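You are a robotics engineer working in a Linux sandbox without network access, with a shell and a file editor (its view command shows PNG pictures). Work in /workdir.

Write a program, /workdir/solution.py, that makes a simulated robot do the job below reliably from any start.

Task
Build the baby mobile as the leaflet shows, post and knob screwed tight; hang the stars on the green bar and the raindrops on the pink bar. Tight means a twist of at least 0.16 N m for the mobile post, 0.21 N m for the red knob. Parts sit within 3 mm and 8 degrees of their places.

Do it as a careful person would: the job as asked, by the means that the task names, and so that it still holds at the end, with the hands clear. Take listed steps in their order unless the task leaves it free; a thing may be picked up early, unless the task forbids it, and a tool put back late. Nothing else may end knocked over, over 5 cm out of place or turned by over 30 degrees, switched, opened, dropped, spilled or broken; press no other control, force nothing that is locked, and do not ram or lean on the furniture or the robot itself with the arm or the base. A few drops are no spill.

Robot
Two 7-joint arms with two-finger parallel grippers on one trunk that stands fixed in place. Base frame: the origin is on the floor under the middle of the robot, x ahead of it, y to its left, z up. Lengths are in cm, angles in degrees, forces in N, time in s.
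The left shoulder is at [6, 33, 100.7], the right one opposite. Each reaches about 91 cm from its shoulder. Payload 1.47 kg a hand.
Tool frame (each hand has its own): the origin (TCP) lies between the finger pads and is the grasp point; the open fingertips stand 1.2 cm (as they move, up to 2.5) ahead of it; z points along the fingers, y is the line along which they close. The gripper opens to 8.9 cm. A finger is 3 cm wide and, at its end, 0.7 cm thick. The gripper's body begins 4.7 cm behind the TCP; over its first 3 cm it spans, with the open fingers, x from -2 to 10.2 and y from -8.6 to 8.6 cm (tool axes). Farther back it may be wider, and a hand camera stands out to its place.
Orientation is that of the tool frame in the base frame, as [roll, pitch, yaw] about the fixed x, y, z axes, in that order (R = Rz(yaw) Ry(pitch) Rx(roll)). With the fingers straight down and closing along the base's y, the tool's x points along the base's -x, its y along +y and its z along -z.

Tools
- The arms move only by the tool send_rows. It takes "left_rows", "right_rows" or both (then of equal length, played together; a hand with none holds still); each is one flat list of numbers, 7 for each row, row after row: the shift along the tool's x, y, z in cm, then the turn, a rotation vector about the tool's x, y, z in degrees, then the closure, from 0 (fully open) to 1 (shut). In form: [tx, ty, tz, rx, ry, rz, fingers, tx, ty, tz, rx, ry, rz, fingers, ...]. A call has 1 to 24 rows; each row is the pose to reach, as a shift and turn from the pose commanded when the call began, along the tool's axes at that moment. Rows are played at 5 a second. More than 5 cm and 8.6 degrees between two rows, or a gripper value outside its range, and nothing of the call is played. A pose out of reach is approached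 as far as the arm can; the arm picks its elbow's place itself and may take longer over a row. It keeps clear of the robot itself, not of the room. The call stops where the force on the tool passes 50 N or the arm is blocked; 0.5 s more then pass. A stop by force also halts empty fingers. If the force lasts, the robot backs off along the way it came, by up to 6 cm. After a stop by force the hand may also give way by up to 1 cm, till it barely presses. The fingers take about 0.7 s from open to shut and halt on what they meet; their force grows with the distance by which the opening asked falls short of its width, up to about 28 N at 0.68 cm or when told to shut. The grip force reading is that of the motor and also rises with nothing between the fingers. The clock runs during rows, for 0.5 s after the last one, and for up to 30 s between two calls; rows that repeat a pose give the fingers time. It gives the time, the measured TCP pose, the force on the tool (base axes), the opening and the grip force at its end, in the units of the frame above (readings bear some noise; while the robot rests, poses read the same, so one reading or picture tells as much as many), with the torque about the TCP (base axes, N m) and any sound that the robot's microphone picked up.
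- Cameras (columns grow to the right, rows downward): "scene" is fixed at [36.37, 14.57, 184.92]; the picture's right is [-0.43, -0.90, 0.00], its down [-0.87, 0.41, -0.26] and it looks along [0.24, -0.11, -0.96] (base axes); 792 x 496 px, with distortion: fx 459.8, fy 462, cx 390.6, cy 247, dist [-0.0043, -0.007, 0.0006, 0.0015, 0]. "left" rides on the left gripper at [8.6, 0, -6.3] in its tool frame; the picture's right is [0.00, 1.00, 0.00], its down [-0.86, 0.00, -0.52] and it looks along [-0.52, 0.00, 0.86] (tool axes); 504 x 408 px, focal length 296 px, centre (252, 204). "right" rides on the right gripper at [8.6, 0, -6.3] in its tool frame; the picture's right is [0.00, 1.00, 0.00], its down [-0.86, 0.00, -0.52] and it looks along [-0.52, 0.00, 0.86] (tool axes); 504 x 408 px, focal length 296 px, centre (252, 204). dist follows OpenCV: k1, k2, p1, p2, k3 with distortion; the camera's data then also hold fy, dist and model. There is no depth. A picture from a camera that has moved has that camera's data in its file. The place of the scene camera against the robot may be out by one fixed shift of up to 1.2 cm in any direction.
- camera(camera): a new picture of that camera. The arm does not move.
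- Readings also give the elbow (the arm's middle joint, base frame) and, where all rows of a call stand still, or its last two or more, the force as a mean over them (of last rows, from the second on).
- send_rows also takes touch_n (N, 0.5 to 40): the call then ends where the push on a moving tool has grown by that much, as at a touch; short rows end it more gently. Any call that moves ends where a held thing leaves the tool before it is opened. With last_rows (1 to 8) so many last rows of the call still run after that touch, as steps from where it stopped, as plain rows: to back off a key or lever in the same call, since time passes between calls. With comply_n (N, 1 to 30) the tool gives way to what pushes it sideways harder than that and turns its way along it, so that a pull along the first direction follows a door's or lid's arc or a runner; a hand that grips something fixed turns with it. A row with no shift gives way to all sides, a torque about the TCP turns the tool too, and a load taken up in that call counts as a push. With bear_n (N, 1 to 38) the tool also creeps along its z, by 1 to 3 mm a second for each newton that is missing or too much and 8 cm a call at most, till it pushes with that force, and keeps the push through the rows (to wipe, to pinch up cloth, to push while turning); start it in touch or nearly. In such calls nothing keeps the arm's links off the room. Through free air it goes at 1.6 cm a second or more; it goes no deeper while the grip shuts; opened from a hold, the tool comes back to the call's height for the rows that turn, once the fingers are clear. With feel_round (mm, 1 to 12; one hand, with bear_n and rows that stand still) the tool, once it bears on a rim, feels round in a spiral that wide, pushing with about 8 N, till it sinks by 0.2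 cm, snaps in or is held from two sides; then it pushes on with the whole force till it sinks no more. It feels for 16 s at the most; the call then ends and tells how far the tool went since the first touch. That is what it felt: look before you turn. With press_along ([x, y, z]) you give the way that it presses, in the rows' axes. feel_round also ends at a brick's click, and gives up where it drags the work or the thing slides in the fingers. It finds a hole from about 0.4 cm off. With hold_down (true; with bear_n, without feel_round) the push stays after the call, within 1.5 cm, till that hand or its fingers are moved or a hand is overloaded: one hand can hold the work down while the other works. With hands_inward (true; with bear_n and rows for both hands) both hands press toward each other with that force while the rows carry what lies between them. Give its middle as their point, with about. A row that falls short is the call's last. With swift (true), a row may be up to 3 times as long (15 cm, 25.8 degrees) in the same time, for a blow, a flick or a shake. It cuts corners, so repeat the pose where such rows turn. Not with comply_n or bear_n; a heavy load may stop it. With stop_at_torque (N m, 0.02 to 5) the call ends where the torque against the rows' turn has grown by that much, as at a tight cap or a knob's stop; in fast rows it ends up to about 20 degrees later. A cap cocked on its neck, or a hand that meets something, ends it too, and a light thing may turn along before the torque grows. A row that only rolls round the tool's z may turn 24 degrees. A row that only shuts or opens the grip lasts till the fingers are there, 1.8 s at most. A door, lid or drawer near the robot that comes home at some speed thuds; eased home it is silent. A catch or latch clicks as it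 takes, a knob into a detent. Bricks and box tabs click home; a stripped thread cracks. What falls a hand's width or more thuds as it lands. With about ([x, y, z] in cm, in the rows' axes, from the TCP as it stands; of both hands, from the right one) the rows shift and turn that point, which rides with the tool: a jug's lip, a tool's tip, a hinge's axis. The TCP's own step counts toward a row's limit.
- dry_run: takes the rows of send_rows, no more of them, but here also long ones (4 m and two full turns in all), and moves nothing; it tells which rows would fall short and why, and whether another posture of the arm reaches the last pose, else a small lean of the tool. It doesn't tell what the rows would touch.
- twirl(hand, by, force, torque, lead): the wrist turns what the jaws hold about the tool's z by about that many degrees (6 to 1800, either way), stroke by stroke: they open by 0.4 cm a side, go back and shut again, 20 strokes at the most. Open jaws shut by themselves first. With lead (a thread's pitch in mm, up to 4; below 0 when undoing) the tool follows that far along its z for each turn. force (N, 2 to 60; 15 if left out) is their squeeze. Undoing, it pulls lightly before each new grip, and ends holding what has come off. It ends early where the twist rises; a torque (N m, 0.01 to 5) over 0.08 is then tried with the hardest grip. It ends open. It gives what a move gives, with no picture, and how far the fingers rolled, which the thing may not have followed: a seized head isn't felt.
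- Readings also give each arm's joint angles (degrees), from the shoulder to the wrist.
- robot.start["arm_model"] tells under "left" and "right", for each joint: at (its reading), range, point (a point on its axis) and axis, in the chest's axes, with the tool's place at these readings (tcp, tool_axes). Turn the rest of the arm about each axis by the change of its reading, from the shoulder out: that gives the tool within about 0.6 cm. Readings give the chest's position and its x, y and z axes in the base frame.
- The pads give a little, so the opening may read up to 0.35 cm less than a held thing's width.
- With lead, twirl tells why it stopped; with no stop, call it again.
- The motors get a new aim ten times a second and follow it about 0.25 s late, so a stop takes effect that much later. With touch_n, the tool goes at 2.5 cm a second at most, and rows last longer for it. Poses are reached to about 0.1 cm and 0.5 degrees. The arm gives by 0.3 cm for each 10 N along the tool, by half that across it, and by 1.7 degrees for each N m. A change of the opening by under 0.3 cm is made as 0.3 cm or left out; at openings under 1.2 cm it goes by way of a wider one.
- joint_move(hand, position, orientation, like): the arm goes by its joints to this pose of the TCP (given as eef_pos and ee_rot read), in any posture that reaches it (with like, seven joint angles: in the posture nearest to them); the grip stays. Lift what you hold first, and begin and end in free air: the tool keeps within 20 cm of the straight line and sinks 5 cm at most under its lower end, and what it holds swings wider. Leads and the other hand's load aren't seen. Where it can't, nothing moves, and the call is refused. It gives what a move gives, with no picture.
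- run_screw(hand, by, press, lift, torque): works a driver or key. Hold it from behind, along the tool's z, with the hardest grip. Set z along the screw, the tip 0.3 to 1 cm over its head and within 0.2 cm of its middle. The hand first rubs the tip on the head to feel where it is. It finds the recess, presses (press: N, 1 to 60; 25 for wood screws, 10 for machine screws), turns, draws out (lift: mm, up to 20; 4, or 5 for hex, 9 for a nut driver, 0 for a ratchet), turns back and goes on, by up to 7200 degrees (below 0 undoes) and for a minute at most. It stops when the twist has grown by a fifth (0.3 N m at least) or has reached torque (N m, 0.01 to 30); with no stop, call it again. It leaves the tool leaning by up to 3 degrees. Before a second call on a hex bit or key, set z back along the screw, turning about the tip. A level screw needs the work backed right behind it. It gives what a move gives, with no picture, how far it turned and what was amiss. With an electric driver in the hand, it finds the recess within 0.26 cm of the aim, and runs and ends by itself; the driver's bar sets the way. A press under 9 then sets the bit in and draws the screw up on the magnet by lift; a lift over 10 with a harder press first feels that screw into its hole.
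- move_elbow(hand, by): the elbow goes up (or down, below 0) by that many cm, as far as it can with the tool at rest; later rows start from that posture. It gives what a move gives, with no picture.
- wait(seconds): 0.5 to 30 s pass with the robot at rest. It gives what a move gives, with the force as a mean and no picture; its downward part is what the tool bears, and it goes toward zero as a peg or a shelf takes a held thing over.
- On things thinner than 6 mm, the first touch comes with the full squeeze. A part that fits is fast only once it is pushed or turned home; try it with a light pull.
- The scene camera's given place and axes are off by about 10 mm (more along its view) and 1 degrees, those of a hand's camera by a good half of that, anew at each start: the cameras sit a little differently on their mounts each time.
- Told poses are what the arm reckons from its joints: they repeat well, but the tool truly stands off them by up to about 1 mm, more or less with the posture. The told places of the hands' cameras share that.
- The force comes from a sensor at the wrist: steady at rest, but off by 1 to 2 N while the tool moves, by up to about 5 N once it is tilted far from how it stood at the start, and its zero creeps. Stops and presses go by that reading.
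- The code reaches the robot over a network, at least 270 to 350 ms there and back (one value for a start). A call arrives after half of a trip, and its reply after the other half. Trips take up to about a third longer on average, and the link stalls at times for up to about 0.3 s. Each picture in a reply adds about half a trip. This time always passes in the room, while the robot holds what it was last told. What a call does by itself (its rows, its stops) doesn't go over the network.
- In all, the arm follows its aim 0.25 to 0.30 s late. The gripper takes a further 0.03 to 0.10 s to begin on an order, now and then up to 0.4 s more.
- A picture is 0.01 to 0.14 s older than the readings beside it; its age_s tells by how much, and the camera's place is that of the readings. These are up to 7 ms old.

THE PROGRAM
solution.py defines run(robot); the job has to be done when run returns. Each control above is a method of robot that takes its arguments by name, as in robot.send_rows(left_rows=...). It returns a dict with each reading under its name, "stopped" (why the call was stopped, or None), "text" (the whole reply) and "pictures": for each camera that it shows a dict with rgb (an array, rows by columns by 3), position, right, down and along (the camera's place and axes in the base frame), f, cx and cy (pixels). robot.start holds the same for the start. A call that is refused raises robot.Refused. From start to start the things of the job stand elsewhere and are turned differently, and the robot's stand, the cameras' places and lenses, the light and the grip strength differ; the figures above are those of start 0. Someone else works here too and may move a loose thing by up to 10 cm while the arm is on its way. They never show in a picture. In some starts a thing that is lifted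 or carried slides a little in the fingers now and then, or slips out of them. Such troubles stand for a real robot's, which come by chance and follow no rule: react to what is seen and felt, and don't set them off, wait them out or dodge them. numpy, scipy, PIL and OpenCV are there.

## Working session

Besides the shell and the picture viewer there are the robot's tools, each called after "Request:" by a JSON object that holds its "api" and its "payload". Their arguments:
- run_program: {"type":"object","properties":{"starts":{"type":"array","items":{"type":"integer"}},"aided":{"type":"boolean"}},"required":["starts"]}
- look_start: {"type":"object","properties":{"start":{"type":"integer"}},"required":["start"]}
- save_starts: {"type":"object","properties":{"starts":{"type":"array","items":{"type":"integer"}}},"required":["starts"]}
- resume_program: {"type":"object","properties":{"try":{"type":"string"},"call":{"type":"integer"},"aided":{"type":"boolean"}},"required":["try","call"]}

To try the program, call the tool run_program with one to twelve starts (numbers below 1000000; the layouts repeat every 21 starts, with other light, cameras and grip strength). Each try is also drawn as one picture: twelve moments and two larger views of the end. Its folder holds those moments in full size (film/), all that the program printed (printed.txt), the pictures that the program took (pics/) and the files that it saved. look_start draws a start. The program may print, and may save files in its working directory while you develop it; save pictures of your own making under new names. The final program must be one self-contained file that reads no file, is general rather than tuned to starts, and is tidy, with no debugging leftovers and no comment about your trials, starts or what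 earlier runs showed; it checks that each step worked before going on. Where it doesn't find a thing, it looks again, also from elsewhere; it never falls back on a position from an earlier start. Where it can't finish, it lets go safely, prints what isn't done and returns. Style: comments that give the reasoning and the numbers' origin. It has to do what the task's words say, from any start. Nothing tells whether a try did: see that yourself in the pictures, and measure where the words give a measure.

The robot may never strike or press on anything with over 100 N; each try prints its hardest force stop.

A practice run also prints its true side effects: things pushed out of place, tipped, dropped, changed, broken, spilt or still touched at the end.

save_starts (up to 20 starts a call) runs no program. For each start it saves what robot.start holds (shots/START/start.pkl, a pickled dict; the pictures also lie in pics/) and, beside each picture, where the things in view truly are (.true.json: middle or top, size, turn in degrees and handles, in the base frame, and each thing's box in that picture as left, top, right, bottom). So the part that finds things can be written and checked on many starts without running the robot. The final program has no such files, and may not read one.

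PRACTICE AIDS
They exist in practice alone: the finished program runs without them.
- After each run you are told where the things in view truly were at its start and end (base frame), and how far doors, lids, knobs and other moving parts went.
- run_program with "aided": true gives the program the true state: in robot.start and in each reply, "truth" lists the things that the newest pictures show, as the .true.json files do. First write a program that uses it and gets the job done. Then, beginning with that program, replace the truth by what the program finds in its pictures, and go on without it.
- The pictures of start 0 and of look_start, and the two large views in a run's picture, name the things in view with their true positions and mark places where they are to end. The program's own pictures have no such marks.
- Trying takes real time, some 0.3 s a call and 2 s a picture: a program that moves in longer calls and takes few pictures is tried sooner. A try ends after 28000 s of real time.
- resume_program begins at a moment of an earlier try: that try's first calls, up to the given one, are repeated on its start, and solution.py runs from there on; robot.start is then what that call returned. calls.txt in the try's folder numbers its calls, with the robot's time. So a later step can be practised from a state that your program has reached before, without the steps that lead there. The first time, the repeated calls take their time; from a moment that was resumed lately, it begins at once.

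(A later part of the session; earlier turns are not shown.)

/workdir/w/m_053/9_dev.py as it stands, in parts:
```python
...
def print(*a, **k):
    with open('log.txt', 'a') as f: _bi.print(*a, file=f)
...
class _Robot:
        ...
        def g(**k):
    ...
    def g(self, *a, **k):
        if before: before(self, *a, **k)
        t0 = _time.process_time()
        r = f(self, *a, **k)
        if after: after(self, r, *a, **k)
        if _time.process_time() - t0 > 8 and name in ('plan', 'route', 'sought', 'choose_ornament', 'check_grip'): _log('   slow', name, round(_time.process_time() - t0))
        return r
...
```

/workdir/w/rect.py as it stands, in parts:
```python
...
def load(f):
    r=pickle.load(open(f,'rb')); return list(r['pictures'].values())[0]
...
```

```bash
cd /workdir; awk '/STEP 9 /{p=1} p' runs/053_start203/log.txt | cut -c1-220 | head -150
```

```text
[652 1138s] === STEP 9 hang 
[652 1138s]   choose star [ 71.31 -40.5   74.78] 30
[652 1138s] move_mobile 30.00
[662 1159s]   mobile [56.73 -1.53 74.08] [  0.    0.  -38.2] err [ 0.03 -0.03  0.03] tyaw -84.0 ttilt 0
[671 1173s]   grip left True 3.16/3.2 22.0 [ 56.77  -1.56 101.44] [179.7  -0.4 -18.8] F [0.2 0.6 2.2]
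[678 1186s]   believe foot True sup 0.93 n 598 [56.78 -1.45 74.03] [  0.   -0.1 -66.5]  err [ 0.08 -0.05 -0.02] tyaw -112.0 ttilt 0
[678 1186s]   mobile [56.76 -1.4  74.02] [  0.    0.  -66.5] err [ 0.06 -0.   -0.03] tyaw -112.0 ttilt 0
[678 1186s] take right star 
[684 1202s]   believe star True sup 0.87 n 158 [ 73.58 -40.66  74.78] [-0.  -0.2 -5.3]  err [ 0.04  0.06 -0.03] tyaw -95.0 ttilt 90
[687 1206s]   believe star True sup 0.90 n 323 [ 73.55 -40.65  74.74] [ 0.  -0.5 -5.4]  err [ 0.01  0.08 -0.08] tyaw -95.0 ttilt 90
[693 1216s]   grip right True 3.55/3.6 21.3 [ 73.58 -40.67  76.92] [179.9  -0.5  -5.7] F [ 0.2  0.3 -0.4]
[698 1221s]   believe star True sup 0.85 n 97 [-0.29 -0.01  2.45] [179.7  -1.3  -0.4] held err [-0.22  0.1  -0.28] tyaw -96.0 ttilt 90
[698 1221s]   in hand [-0.05 -0.    2.18] [180.  -0.   0.] first [-0.14 -0.    2.26] [179.8  -0.2  -0.1] err [ 0.03  0.09 -0.06] tyaw -96.0 ttilt 90
[698 1221s]   fetched right goal tool [ 62.11 -13.73  97.27] [ -0.  -90.  -66.5] in hand [-0.05 -0.    2.18] [180.  -0.   0.]
[698 1221s] bring right 
[707 1237s]   believe star True sup 0.84 n 99 [-0.26  0.01  2.44] [179.7  -1.    0.1] held err [-0.09  0.26 -0.32] tyaw 23.0 ttilt 1
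[707 1237s]   in hand [-0.05 -0.    2.18] [180.  -0.   0.] first [-0.14 -0.    2.26] [179.8  -0.2  -0.1] err [-0.01  0.06 -0.1 ] tyaw 23.0 ttilt 1
[707 1237s]   mobile [56.71 -1.38 73.85] [  0.    0.  -66.3] err [ 0.01  0.02 -0.2 ] tyaw -112.0 ttilt 0
[713 1248s]   mobile [56.74 -1.4  73.83] [  0.    0.  -66.3] err [ 0.04  0.   -0.22] tyaw -112.0 ttilt 0
[720 1256s]   misfit star [-0.25  0.01 -0.19] [0.2 0.  0.1] err [ 0.06 -0.01  0.05] tyaw 24.0 ttilt 0
Done: hanging the first star.
[720 1256s] === STEP 10 hang 
[720 1256s]   choose star [ 58.23 -28.28  74.83] 180
[720 1256s] move_mobile 90.00
[732 1284s]   mobile [56.79 -1.43 74.04] [  0.    0.  -66.5] err [ 0.09 -0.03 -0.01] tyaw -112.0 ttilt 0
[741 1298s]   grip left True 3.16/3.2 21.9 [ 56.86  -1.42 101.37] [-179.9    0.1   10.9] F [-0.2  1.2 -0.3]
[748 1311s]   believe foot True sup 0.89 n 517 [56.76 -1.39 74.03] [   0.1    0.1 -149.4]  err [ 0.06 -0.09 -0.02] tyaw 165.0 ttilt 0
[748 1311s]   mobile [56.69 -1.34 74.02] [   0.     0.  -149.4] err [-0.01 -0.04 -0.03] tyaw 165.0 ttilt 0
[748 1311s] move_mobile 96.94
[758 1324s]   mobile [56.73 -1.36 74.01] [   0.     0.  -149.6] err [ 0.03 -0.06 -0.04] tyaw 165.0 ttilt 0
[767 1338s]   grip left True 3.12/3.2 22.6 [ 56.65  -1.35 101.27] [179.8  -0.3  14.5] F [ 0.1  1.1 -0.5]
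[774 1352s]   believe foot True sup 0.88 n 507 [56.88 -1.82 74.05] [  0.1   0.3 115.9]  err [-0.02 -0.11 -0.  ] tyaw 71.0 ttilt 0
[774 1352s]   mobile [56.86 -1.67 74.04] [  0.    0.  115.9] err [-0.04  0.03 -0.01] tyaw 71.0 ttilt 0
[774 1352s] take right star 
[779 1366s]   believe star True sup 0.87 n 157 [ 60.51 -27.98  74.78] [ 0.  -0.3  6.8]  err [-0.03  0.05 -0.03] tyaw -83.0 ttilt 90
[782 1370s]   believe star True sup 0.91 n 330 [ 60.49 -28.01  74.76] [ 0.  -0.5  6.8]  err [-0.05  0.01 -0.06] tyaw -83.0 ttilt 90
[788 1379s]   grip right True 3.55/3.6 21.6 [ 60.53 -28.03  76.68] [-179.8   -0.5    6.8] F [ 0.  -0.2 -0.9]
[793 1384s]   believe star True sup 0.81 n 90 [-0.29 -0.    2.2 ] [179.9  -0.8   0.3] held err [-0.29  0.04 -0.34] tyaw -83.0 ttilt 90
[793 1384s]   in hand [-0.05  0.    1.91] [180.   0.   0.] first [-0.12 -0.    1.99] [179.8  -0.1   0.1] err [-0.05  0.05 -0.09] tyaw -83.0 ttilt 90
[793 1384s]   fetched right goal tool [ 62.6  -13.53  97.29] [180.  -90.  115.9] in hand [-0.05  0.    1.91] [180.   0.   0.]
[793 1384s] bring right 
[802 1400s]   believe star True sup 0.83 n 92 [-0.23  0.01  2.15] [179.7  -0.9   0.3] held err [-0.1   0.23 -0.35] tyaw 26.0 ttilt 1
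[802 1400s]   in hand [-0.05  0.    1.91] [180.   0.   0.] first [-0.12 -0.    1.99] [179.8  -0.1   0.1] err [-0.02  0.05 -0.17] tyaw 26.0 ttilt 1
[802 1400s]   mobile [56.82 -1.66 73.86] [  0.    0.  116.2] err [-0.08  0.04 -0.19] tyaw 71.0 ttilt 0
[808 1412s]   mobile [56.81 -1.68 73.84] [  0.    0.  116.3] err [-0.09  0.02 -0.21] tyaw 71.0 ttilt 0
[815 1420s]   misfit star [-0.18 -0.03 -0.16] [0.2 0.2 2. ] err [-0.1  -0.07  0.07] tyaw 26.0 ttilt 2
Done: hanging the second star.
[815 1420s] === STEP 11 hang 
[815 1420s]   choose raindrop [ 59.7  -42.05  74.74] 90
[815 1420s]    slow choose_ornament 9
[815 1420s] move_mobile 90.00
[828 1455s]   mobile [56.83 -1.75 74.05] [  0.    0.  115.7] err [-0.07 -0.05 -0.  ] tyaw 71.0 ttilt 0
[837 1469s]   grip left True 3.12/3.2 22.5 [ 56.83  -1.75 101.27] [180.   0.  11.] F [ 0.   0.6 -0.1]
[844 1484s]   believe foot True sup 0.89 n 477 [56.82 -1.76 74.05] [-0.2 -0.  29. ]  err [ 0.02 -0.05  0.  ] tyaw -16.0 ttilt 0
[844 1484s]   mobile [56.77 -1.67 74.04] [ 0.  0. 29.] err [-0.03  0.03 -0.01] tyaw -16.0 ttilt 0
[844 1484s] take right raindrop 
[850 1498s]   believe raindrop True sup 0.97 n 178 [ 62.49 -41.02  74.77] [ 0.  -0.4 19.4]  err [-0.12 -0.01 -0.05] tyaw -71.0 ttilt 90
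[853 1503s]   believe raindrop True sup 0.99 n 365 [ 62.47 -41.04  74.75] [-0.  -0.8 19.5]  err [-0.13 -0.03 -0.09] tyaw -71.0 ttilt 90
[859 1513s]   grip right True 4.60/4.6 21.7 [ 57.89 -42.52  77.08] [179.9  14.1  34.8] F [ 0.4 -0.5  0. ]
[864 1518s]   believe raindrop True sup 0.90 n 153 [5.01 1.43 1.2 ] [-176.7   14.2   15.7] held err [-0.08  0.01 -0.09] tyaw -70.0 ttilt 90
[864 1518s]   in hand [5.05 1.41 1.15] [-176.1   14.3   15.5] first [5.03 1.42 1.14] [-176.4   14.5   15.3] err [-0.05  0.04 -0.05] tyaw -70.0 ttilt 90
[864 1518s]   fetched right goal tool [ 63.23 -13.71  92.45] [133.7 -69.  163.3] in hand [5.05 1.41 1.15] [-176.1   14.3   15.5]
[864 1518s] bring right 
[873 1532s]   believe raindrop True sup 0.85 n 149 [4.99 1.44 1.25] [-176.5   14.    15.7] held err [-0.01  0.12 -0.26] tyaw 29.0 ttilt 1
[873 1532s]   in hand [5.05 1.41 1.15] [-176.1   14.3   15.5] first [5.03 1.42 1.14] [-176.4   14.5   15.3] err [-0.01  0.04 -0.19] tyaw 29.0 ttilt 1
[873 1532s]   mobile [56.72 -1.66 73.9 ] [ 0.   0.  28.9] err [-0.08  0.04 -0.15] tyaw -16.0 ttilt 0
[879 1544s]   mobile [56.72 -1.64 73.89] [ 0.   0.  28.8] err [-0.08  0.06 -0.16] tyaw -16.0 ttilt 0
[886 1552s]   misfit raindrop [-0.25 -0.13 -0.4 ] [ 1.6 -0.2 -2.7] err [ 0.15 -0.21 -0.  ] tyaw 29.0 ttilt 3
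[892 1566s]   misfit raindrop [-0.05 -0.05 -0.38] [-1.5  1.1 -2.2] err [ 0.15 -0.21 -0.  ] tyaw 29.0 ttilt 3
[892 1566s] TROUBLE the raindrop does not hang in its place < hang
Trying again: the raindrop does not hang in its place.
[892 1566s] withdraw left
[892 1566s] withdraw right
[892 1566s] === STEP 11 hang 
[892 1566s] find raindrop
[897 1578s]   believe raindrop None
[906 1593s]   believe raindrop True sup 0.82 n 153 [ 62.05 -11.1   96.46] [100.9 -87.   20.2]  err [-0.1   0.14  0.09] tyaw 29.0 ttilt 3
[913 1607s]   misfit raindrop [-0.06 -0.07 -0.36] [-0.4  1.4 -2.4] err [ 0.15 -0.21 -0.  ] tyaw 29.0 ttilt 3
[913 1607s]   choose raindrop [ 61.9  -11.16  93.49] 0
[913 1607s]    slow choose_ornament 24
[913 1607s] take right raindrop 
[917 1641s]   believe raindrop True sup 0.91 n 123 [ 62.1  -11.18  96.25] [103.1 -87.   16. ]  err [-0.05  0.08 -0.12] tyaw 29.0 ttilt 3
[923 1651s]   grip right True 4.56/4.6 22.3 [ 62.34 -12.49  91.54] [155.9 -58.5 140. ] F [ 0.4 -1.   0.1]
[928 1656s]   believe raindrop True sup 0.86 n 147 [5.22 1.39 0.22] [-176.3   13.2   14.7] held err [ 0.04  0.03 -0.21] tyaw 25.0 ttilt 16
[928 1656s]   in hand [5.28 1.36 0.22] [-176.1   13.5   15.5] first [ 4.5   1.44 -1.08] [-172.    28.6   16.3] err [-0.05  0.03 -0.17] tyaw 25.0 ttilt 16
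[928 1656s]   fetched right goal tool [ 62.87 -12.82  91.85] [131.9 -69.6 164.8] in hand [5.28 1.36 0.22] [-176.1   13.5   15.5]
[928 1656s] bring right 
[937 1666s]   believe raindrop True sup 0.83 n 158 [5.45 1.37 0.94] [-178.9    5.6   14.6] held err [ 0.01  0.09 -0.26] tyaw 26.0 ttilt 8
[937 1666s]   in hand [5.51 1.34 0.94] [-178.8    5.9   15.3] first [ 4.5   1.44 -1.08] [-172.    28.6   16.3] err [-0.08  0.09 -0.21] tyaw 26.0 ttilt 8
[937 1666s]   mobile [56.02 -2.36 73.88] [ 0.   0.  37.7] err [-0.08  0.04 -0.17] tyaw -8.0 ttilt 0
[938 1670s]    TEXT send_rows ['right hand out of reach, approached as far as the arm can: row 3 (row 3: the arm is stretched; short by 1.5 cm and 4.0 degrees)']
[938 1670s] TROUBLE the right arm did not arrive: out of reach < play < line < settle < hang
Trying again: the right arm did not arrive: out of reach.
[938 1670s] withdraw left
[938 1670s] withdraw right
[939 1673s] === STEP 11 hang 
[939 1673s] find foot
[952 1700s]   believe foot True sup 0.91 n 670 [56.16 -2.39 74.02] [-0.2 -0.1 37.5]  err [ 0.05  0.02 -0.03] tyaw -8.0 ttilt 0
[952 1700s]   choose raindrop [2.66 0.55 1.25] 30
[952 1700s] move_aside raindrop 
[952 1700s] set_down right 
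[957 1721s]   believe raindrop True sup 0.90 n 171 [5.47 1.37 0.9 ] [-179.4    5.8   14.4] held err [-0.07 -0.01 -0.15] tyaw -119.0 ttilt 90
[957 1721s]   in hand [5.53 1.33 0.91] [-179.3    6.1   15.2] first [ 4.5   1.44 -1.08] [-172.    28.6   16.3] err [ 0.02  0.04 -0.18] tyaw -119.0 ttilt 90
[959 1728s]   send {'touch_n': 3.0} stopped in row 9 (right hand): the force on the to [ 57.69 -53.8   76.46] [-178.9    6.   -14.5] F [ 0.3 -0.6 -0.4] T [ 0.07  0.04 -0.01] h=-21.52
[963 1733s]   believe raindrop True sup 0.97 n 199 [ 62.61 -56.43  74.73] [ -0.2  -0.5 -28.9]  err [-0.09  0.01 -0.1 ] tyaw -119.0 ttilt 90
[963 1733s]   choose raindrop [ 60.01 -54.99  74.7 ] 30
[963 1733s] move_mobile 30.00
[975 1756s]   mobile [56.13 -2.4  73.99] [ 0.   0.  37.7] err [ 0.03  0.   -0.06] tyaw -8.0 ttilt 0
[984 1770s]   grip left True 3.16/3.2 21.5 [ 56.15  -2.4  101.36] [180.   -0.1 -20.2] F [-0.5 -0.2  2. ]
[991 1783s]   believe foot True sup 0.89 n 426 [56.13 -2.55 74.02] [-0.3 -0.2  6.3]  err [ 0.02 -0.04 -0.03] tyaw -39.0 ttilt 0
[991 1783s]   mobile [56.01 -2.42 74.02] [0.  0.  6.3] err [-0.09  0.08 -0.03] tyaw -39.0 ttilt 0
[991 1783s] take right raindrop 
[997 1798s]   believe raindrop True sup 0.96 n 171 [ 62.61 -56.37  74.78] [ -0.   -0.4 -28.8]  err [-0.1   0.06 -0.04] tyaw -119.0 ttilt 90
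[1000 1802s]   believe raindrop True sup 0.97 n 347 [ 62.57 -56.37  74.78] [ -0.   -0.9 -28.9]  err [-0.14  0.06 -0.07] tyaw -119.0 ttilt 90
[1006 1813s]   grip right True 3.55/3.6 21.6 [ 62.53 -56.39  76.95] [180.   -0.6 -29. ] F [ 0.1 -0.2 -0.3]
[1011 1818s]   believe raindrop True sup 0.93 n 137 [-0.22  0.01  2.42] [-179.8   -0.8    0.3] held err [-0.33  0.25 -0.29] tyaw -119.0 ttilt 90
[1011 1818s]   in hand [ 0.   -0.    2.17] [180.    0.3   0. ] first [-0.09  0.    2.26] [-179.9   -0.1    0.1] err [-0.14  0.13 -0.1 ] tyaw -119.0 ttilt 90
[1011 1818s]   fetched right goal tool [ 57.49 -15.78  97.23] [180.  -89.7  96.3] in hand [ 0.   -0.    2.17] [180.    0.3   0. ]
[1011 1818s] bring right 
[1018 1831s]   believe raindrop True sup 0.88 n 131 [-0.19  0.    2.41] [179.9  -0.8   0.1] held err [-0.01  0.2  -0.33] tyaw 6.0 ttilt 1
[1018 1831s]   in hand [ 0.   -0.    2.17] [180.    0.3   0. ] first [-0.09  0.    2.26] [-179.9   -0.1    0.1] err [ 0.01  0.02 -0.14] tyaw 6.0 ttilt 1
[1018 1831s]   mobile [56.   -2.54 73.93] [0.  0.  6.1] err [-0.1  -0.04 -0.12] tyaw -39.0 ttilt 0
[1024 1842s]   mobile [56.   -2.49 73.9 ] [0.  0.  6.2] err [-0.1   0.01 -0.15] tyaw -39.0 ttilt 0
[1031 1850s]   misfit raindrop [-0.32  0.02 -0.37] [-0.3  0.5  0.5] err [ 0.01 -0.09  0.01] tyaw 6.0 ttilt 1
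[1037 1863s]   misfit raindrop [-0.12  0.06 -0.13] [-2.6  0.2  1. ] err [ 0.01 -0.09  0.01] tyaw 6.0 ttilt 1
Done: hanging the first raindrop.
[1037 1863s] === STEP 12 hang 
[1037 1863s] find raindrop
[1048 1886s]   believe raindrop True sup 0.94 n 327 [ 81.39 -29.73  74.8 ] [ -0.1  -0.4 -23.4]  err [-0.04  0.05 -0.02] tyaw -113.0 ttilt 90
[1048 1886s]   choose raindrop [ 78.66 -28.55  74.78] 180
[1048 1886s] move_mobile 90.00
[1061 1913s]   mobile [56.11 -2.49 74.03] [0.  0.  6.1] err [ 0.01  0.01 -0.02] tyaw -39.0 ttilt 0
[1070 1926s]   grip left True 3.16/3.2 22.0 [ 56.11  -2.5  101.3 ] [179.6   0.3   9.9] F [ 2.2  0.7 -0.3]
[1077 1941s]   believe foot True sup 0.87 n 459 [56.37 -2.63 74.02] [ -0.1  -0.2 -85.4]  err [ 0.07 -0.13 -0.03] tyaw -131.0 ttilt 0
[1077 1941s]   mobile [56.41 -2.53 74.01] [  0.    0.  -85.4] err [ 0.11 -0.03 -0.04] tyaw -131.0 ttilt 0
[1077 1941s] move_mobile 88.47
[1086 1953s]   mobile [56.34 -2.54 74.08] [  0.    0.  -85.5] err [ 0.04 -0.04  0.03] tyaw -131.0 ttilt 0
[1095 1966s]   grip left True 3.16/3.2 21.8 [ 56.34  -2.55 101.4 ] [-179.7   -0.1    9. ] F [-0.3  0.9 -0.8]
[1098 1976s]   send {'touch_n': 5} stopped in row 5 (left hand): the force on the too [ 56.48  -2.62 101.66] [-179.8   -0.4  -79.2] F [ 2.6  0.  -1.3] T [-0.11  0.    0.02] 
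[1102 1980s]   believe foot True sup 0.88 n 420 [56.85 -2.84 74.02] [   0.2    0.2 -179.2]  err [ 0.04 -0.13 -0.03] tyaw 135.0 ttilt 0
[1102 1980s]   mobile [56.77 -2.74 74.  ] [   0.     0.  -179.2] err [-0.03 -0.04 -0.05] tyaw 135.0 ttilt 0
[1102 1980s] take right raindrop 
[1108 1996s]   believe raindrop True sup 0.96 n 198 [ 81.41 -29.66  74.75] [ -0.1  -0.2 -23. ]  err [-0.02  0.1  -0.06] tyaw -113.0 ttilt 90
[1111 2000s]   believe raindrop True sup 0.97 n 394 [ 81.4  -29.66  74.69] [ -0.   -0.5 -23.1]  err [-0.03  0.11 -0.13] tyaw -113.0 ttilt 90
[1117 2010s]   grip right True 4.60/4.6 21.5 [ 76.38 -27.56  76.69] [-179.8   -0.7  -38.3] F [ 0.3 -0.4 -0.7]
[1122 2015s]   believe raindrop True sup 0.88 n 181 [ 5.19 -1.45  2.11] [-179.3   -0.1  -15.2] held err [-0.12  0.09 -0.19] tyaw -113.0 ttilt 90
[1122 2015s]   in hand [ 5.23 -1.41  2.06] [-179.9   -0.2  -15. ] first [ 5.2  -1.45  2.04] [-179.7    0.2  -15.2] err [-0.11  0.05 -0.14] tyaw -113.0 ttilt 90
[1122 2015s]   fetched right goal tool [ 56.96 -16.03  91.78] [-89.1 -75.   -0.1] in hand [ 5.23 -1.41  2.06] [-179.9   -0.2  -15. ]
[1122 2015s] bring right 
[1130 2030s]   believe raindrop True sup 0.84 n 166 [ 5.17 -1.46  2.14] [-179.2   -0.2  -15.5] held err [-0.11  0.12 -0.15] tyaw 1.0 ttilt 0
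```

```bash
cd /workdir; cat > w/rad.py <<'E'
import sys,glob,json,numpy as np
for d in sorted(sum([glob.glob('/workdir/runs/'+p) for p in sys.argv[1:]],[])):
    ns=sorted(int(g.split('_')[-1][:-5]) for g in glob.glob(d+'/truth_*.json'))
    S={}
    for n in ns:
        T=json.load(open(f'{d}/truth_{n}.json'))
        bars={k:t for t in T for k in('green','pink') if k in t['name'] and abs(t['centre'][2]-97.2)<0.3}
        if not bars: continue
        ax=np.mean([t['centre'] for t in bars.values()],0)
        for t in T:
            if ('star' in t['name'] or 'rain' in t['name']) and 93<t['centre'][2]<94.3:
                r=np.hypot(*(np.array(t['centre'])-ax)[:2])
                if abs(r-11.26)<1.2: S.setdefault((t['name'],t.get('id',0)),[]).append((n,round(r-11.26,2),t.get('tilt')))
    print(d.split('/')[-1])
    for k,v in S.items():
        print('  ',k,' '.join(f'{n}:{r:+.2f}' for n,r,_ in v))
E
python - <<'E'
import json,glob
print(json.load(open('/workdir/runs/053_start203/truth_1143.json')))
E
python w/rad.py 053_start203 053_start211
```

```text
[{'name': 'mobile foot', 'centre': [56.8, -2.7, 75.9], 'size': [15.0, 15.0, 3.8], 'yaw': 135.0, 'tilt': 0, 'foot_top_z': [74.0, 77.7]}, {'name': 'mobile drum', 'centre': [56.8, -2.8, 94.9], 'size': [5.6, 5.6, 3.0], 'yaw': -35.0, 'tilt': 0, 'foot_top_z': [93.4, 96.4]}, {'name': 'green cross bar', 'centre': [56.8, -2.8, 97.2], 'size': [27.6, 2.4, 1.6], 'yaw': -179.0, 'tilt': 0, 'foot_top_z': [96.4, 98.0]}, {'name': 'pink cross bar', 'centre': [56.8, -2.8, 97.2], 'size': [27.6, 2.4, 1.6], 'yaw': 90.0, 'tilt': 0, 'foot_top_z': [96.4, 98.0]}, {'name': 'wooden star', 'centre': [68.5, -2.5, 93.9], 'size': [5.9, 1.6, 8.4], 'yaw': 91.0, 'tilt': 2, 'foot_top_z': [89.7, 98.2]}, {'name': 'wooden star', 'centre': [46.0, -3.0,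 93.9], 'size': [5.9, 1.6, 8.4], 'yaw': -89.0, 'tilt': 2, 'foot_top_z': [89.7, 98.2]}, {'name': 'wooden raindrop', 'centre': [56.7, 8.4, 93.4], 'size': [4.6, 1.6, 9.5], 'yaw': -180.0, 'tilt': 1, 'foot_top_z': [88.6, 98.2]}, {'name': 'wooden raindrop', 'centre': [56.9, -13.9, 93.4], 'size': [4.6, 1.6, 9.5], 'yaw': -1.0, 'tilt': 2, 'foot_top_z': [88.6, 98.2]}, {'name': 'mobile post', 'centre': [56.8, -2.7, 87.8], 'size': [4.4, 4.4, 22.8], 'yaw': 7.0, 'tilt': 0, 'foot_top_z': [76.4, 99.2]}, {'name': 'red knob', 'centre': [56.8, -2.7, 99.4], 'size': [3.2, 3.2, 2.8], 'yaw': -64.0, 'tilt': 0, 'foot_top_z': [98.0, 100.8]}]
053_start203
   ('wooden star', 0) 720:-0.06 726:-0.06 732:-0.06 748:-0.03 752:-0.03 758:-0.03 774:-0.03 779:-0.03 782:-0.03 790:-0.03 793:-0.03 797:-0.03 802:-0.03 808:-0.03 815:-0.06 815:-0.01 822:-0.06 822:-0.01 828:-0.06 828:-0.01 844:+0.00 844:-0.05 850:+0.00 850:-0.05 853:+0.00 853:-0.05 861:+0.00 861:-0.05 864:+0.00 864:-0.05 868:+0.00 868:-0.05 873:+0.00 873:-0.05 879:+0.00 879:-0.05 886:+0.00 886:-0.05 889:+0.00 889:-0.05 892:+0.00 892:-0.05 901:+0.00 901:-0.05 906:+0.00 906:-0.05 910:+0.00 910:-0.05 913:+0.00 913:-0.05 917:+0.00 917:-0.05 925:+0.00 925:-0.05 928:-0.08 928:+0.00 932:+0.34 932:-0.37 937:+0.34 937:-0.37 948:+0.34 948:-0.37 952:+0.34 952:-0.37 957:+0.34 957:-0.37 963:+0.34 963:-0.37 969:+0.34 969:-0.37 975:+0.34 975:-0.37 991:+0.42 991:-0.48 997:+0.42 997:-0.48 1000:+0.42 1000:-0.48 1008:+0.42 1008:-0.48 1011:+0.42 1011:-0.48 1015:+0.42 1015:-0.48 1018:+0.42 1018:-0.48 1024:+0.42 1024:-0.48 1031:+0.42 1031:-0.48 1034:+0.42 1034:-0.48 1037:+0.42 1037:-0.48 1045:+0.42 1045:-0.48 1048:+0.42 1048:-0.48 1055:+0.42 1055:-0.48 1061:+0.42 1061:-0.48 1077:+0.39 1077:-0.40 1080:+0.39 1080:-0.40 1086:+0.39 1086:-0.40 1102:+0.44 1102:-0.46 1108:+0.44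 1108:-0.46 1111:+0.44 1111:-0.46 1119:+0.44 1119:-0.46 1122:+0.44 1122:-0.46 1126:+0.44 1126:-0.46 1130:+0.44 1130:-0.46 1136:+0.44 1136:-0.46 1143:+0.44 1143:-0.46
   ('wooden raindrop', 0) 886:-0.30 889:-0.30 892:-0.30 901:-0.30 906:-0.30 910:-0.30 913:-0.30 917:-0.30 925:-0.30 1031:-0.11 1034:-0.11 1037:-0.11 1045:-0.11 1048:-0.11 1055:-0.11 1061:-0.11 1077:-0.12 1080:-0.12 1086:-0.12 1102:-0.06 1108:-0.06 1111:-0.06 1119:-0.06 1122:-0.06 1126:-0.06 1130:-0.06 1136:-0.06 1136:-0.06 1143:-0.06 1143:-0.16
053_start211
   ('wooden star', 0) 615:-0.18 622:-0.18 628:-0.18 644:-0.08 648:-0.08 654:-0.08 670:-0.32 676:-0.32 679:-0.32 687:-0.32 690:-0.32 694:-0.32 697:-0.32 703:-0.32 710:-0.32 710:-0.01 717:-0.32 717:-0.01 723:-0.32 723:-0.01 739:-0.30 739:-0.02 744:-0.30 744:-0.02 747:-0.30 747:-0.02 755:-0.30 755:-0.02 758:-0.30 758:-0.02 762:-0.30 762:-0.02 767:-0.30 767:-0.02 773:-0.30 773:-0.02 780:-0.30 780:-0.02 788:-0.30 788:-0.02 794:-0.30 794:-0.02 810:-0.25 810:+0.02 814:-0.25 814:+0.02 820:-0.25 820:+0.02 836:-0.28 836:+0.00 841:-0.28 841:+0.00 844:-0.28 844:+0.00 852:-0.28 852:+0.00 855:-0.28 855:+0.00 860:-0.28 860:+0.00 863:-0.28 863:+0.00 869:-0.28 869:+0.00 876:-0.28 876:+0.00
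   ('wooden raindrop', 0) 780:+0.11 788:+0.11 794:+0.11 810:-0.00 814:-0.00 820:-0.00 836:+0.09 841:+0.09 844:+0.09 852:+0.09 855:+0.09 860:+0.09 863:+0.09 869:+0.09 876:+0.09 876:+0.27
```

```bash
cd /workdir; cat > w/rad2.py <<'E'
import sys,glob,json,numpy as np
A=[]
for d in sorted(sum([glob.glob('/workdir/runs/'+p) for p in sys.argv[1:]],[])):
    ns=sorted(int(g.split('_')[-1][:-5]) for g in glob.glob(d+'/truth_*.json'))
    if not ns: continue
    S={}
    for n in ns:
        T=json.load(open(f'{d}/truth_{n}.json'))
        bars={k:t for t in T for k in('green','pink') if k in t['name'] and abs(t['centre'][2]-97.2)<0.3}
        if len(bars)<2: continue
        ax=np.mean([t['centre'] for t in T if any(k in t['name'] for k in('knob','drum','green','pink'))],0)
        H=[]
        for t in T:
            if ('star' in t['name'] or 'rain' in t['name']) and 93<t['centre'][2]<94.3:
                r=np.hypot(*(np.array(t['centre'])-ax)[:2])
                b=bars['green' if 'star' in t['name'] else 'pink']
                if abs(r-11.26)<1.2: H.append((t['name'][7:11],round(r-11.26,2),t.get('tilt'),round((t['yaw']-b['yaw'])%180-90)))
        if len(H)==4: S=(n,H)
    if S:
        print(d.split('/')[-1],ns[-1]-S[0],' '.join(f'{a} {r:+.2f} t{t} y{y}' for a,r,t,y in S[1]), 'BAD' if max(abs(h[1]) for h in S[1])>0.3 else '')
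        A+=[h[1] for h in S[1]]
A=np.array(A); print(len(A),A.mean(),A.std(),(abs(A)>0.3).mean(),(abs(A)>0.2).mean())
E
python w/rad2.py '04[5-9]_*' '05*'
```

```text
049_start177 0 star +0.14 t1 y0 star +0.00 t1 y0 rain +0.12 t1 y0 rain +0.09 t1 y0 
049_start178 0 star +0.07 t2 y-1 star +0.15 t2 y-1 rain -0.04 t0 y-1 rain +0.13 t2 y0 
049_start179 0 star +0.23 t1 y0 star +0.27 t1 y0 rain +0.12 t0 y0 rain +0.12 t2 y-1 
049_start180 0 star +0.18 t1 y0 star +0.12 t1 y0 rain +0.16 t1 y0 rain +0.04 t1 y0 
049_start181 0 star +0.11 t3 y-1 star +0.11 t3 y-1 rain +0.06 t2 y0 rain +0.15 t3 y0 
049_start183 0 star +0.10 t3 y0 star +0.07 t0 y0 rain +0.08 t2 y1 rain +0.03 t2 y0 
049_start184 0 star +0.14 t5 y2 star +0.02 t2 y0 rain -0.02 t1 y1 rain +0.08 t1 y0 
049_start185 0 star +0.20 t1 y0 star -0.05 t1 y0 rain +0.20 t0 y0 rain +0.10 t1 y1 
049_start186 0 star +0.24 t1 y0 star +0.21 t1 y0 rain +0.31 t0 y0 rain +0.15 t1 y0 BAD
050_start189 0 star -0.01 t1 y0 star +0.09 t1 y0 rain -0.01 t0 y0 rain -0.05 t2 y1 
050_start190 0 star +0.11 t1 y0 star -0.10 t0 y0 rain +0.03 t0 y0 rain +0.08 t2 y0 
050_start191 0 star -0.00 t1 y0 star -0.03 t1 y0 rain +0.03 t1 y0 rain -0.23 t2 y-1 
050_start192 0 star +0.11 t1 y0 star +0.03 t0 y0 rain +0.08 t0 y0 rain +0.12 t2 y1 
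050_start194 0 star -0.39 t1 y0 star -0.12 t2 y0 rain -0.20 t0 y0 rain -0.02 t2 y0 BAD
050_start195 0 star -0.04 t1 y0 star +0.08 t1 y0 rain +0.01 t1 y0 rain -0.12 t0 y-1 
050_start197 0 star -0.25 t1 y0 star +0.20 t6 y0 rain +0.03 t0 y0 rain -0.05 t2 y0 
050_start198 0 star -0.04 t3 y0 star +0.06 t0 y0 rain +0.12 t1 y0 rain +0.09 t1 y-1 
050_start200 0 star +0.25 t1 y0 star -0.10 t1 y0 rain +0.19 t0 y0 rain -0.00 t1 y-1 
053_start201 0 star -0.18 t1 y0 star -0.02 t1 y0 rain +0.06 t1 y-1 rain +0.14 t4 y1 
053_start202 0 star -0.11 t1 y0 star +0.09 t1 y-1 rain -0.17 t0 y-1 rain -0.02 t3 y-1 
053_start203 0 star +0.44 t2 y0 star -0.46 t2 y0 rain -0.08 t1 y0 rain -0.13 t2 y-1 BAD
053_start204 0 star -0.09 t0 y0 star +0.00 t3 y0 rain +0.00 t3 y1 rain -0.05 t3 y0 
053_start205 0 star +0.14 t1 y0 star +0.04 t1 y-1 rain -0.16 t4 y0 rain -0.06 t2 y0 
053_start206 0 star -0.00 t1 y0 star -0.31 t1 y0 rain +0.14 t1 y0 rain +0.04 t1 y0 BAD
053_start207 0 star -0.18 t0 y0 star -0.14 t0 y0 rain -0.14 t0 y0 rain -0.05 t2 y0 
053_start208 0 star -0.25 t1 y0 star +0.01 t1 y0 rain +0.05 t0 y0 rain -0.05 t2 y0 
053_start209 0 star -0.02 t1 y0 star +0.07 t1 y0 rain -0.37 t0 y0 rain -0.03 t2 y0 BAD
053_start210 0 star -0.06 t1 y0 star -0.00 t1 y0 rain -0.07 t1 y0 rain -0.11 t2 y-1 
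053_start211 0 star -0.30 t1 y1 star +0.03 t0 y1 rain +0.10 t0 y0 rain +0.27 t2 y0 
053_start212 0 star +0.19 t1 y0 star -0.01 t1 y0 rain -0.00 t1 y0 rain -0.21 t1 y1 
120 0.017666666666666664 0.1461547885709607 0.05 0.14166666666666666
```

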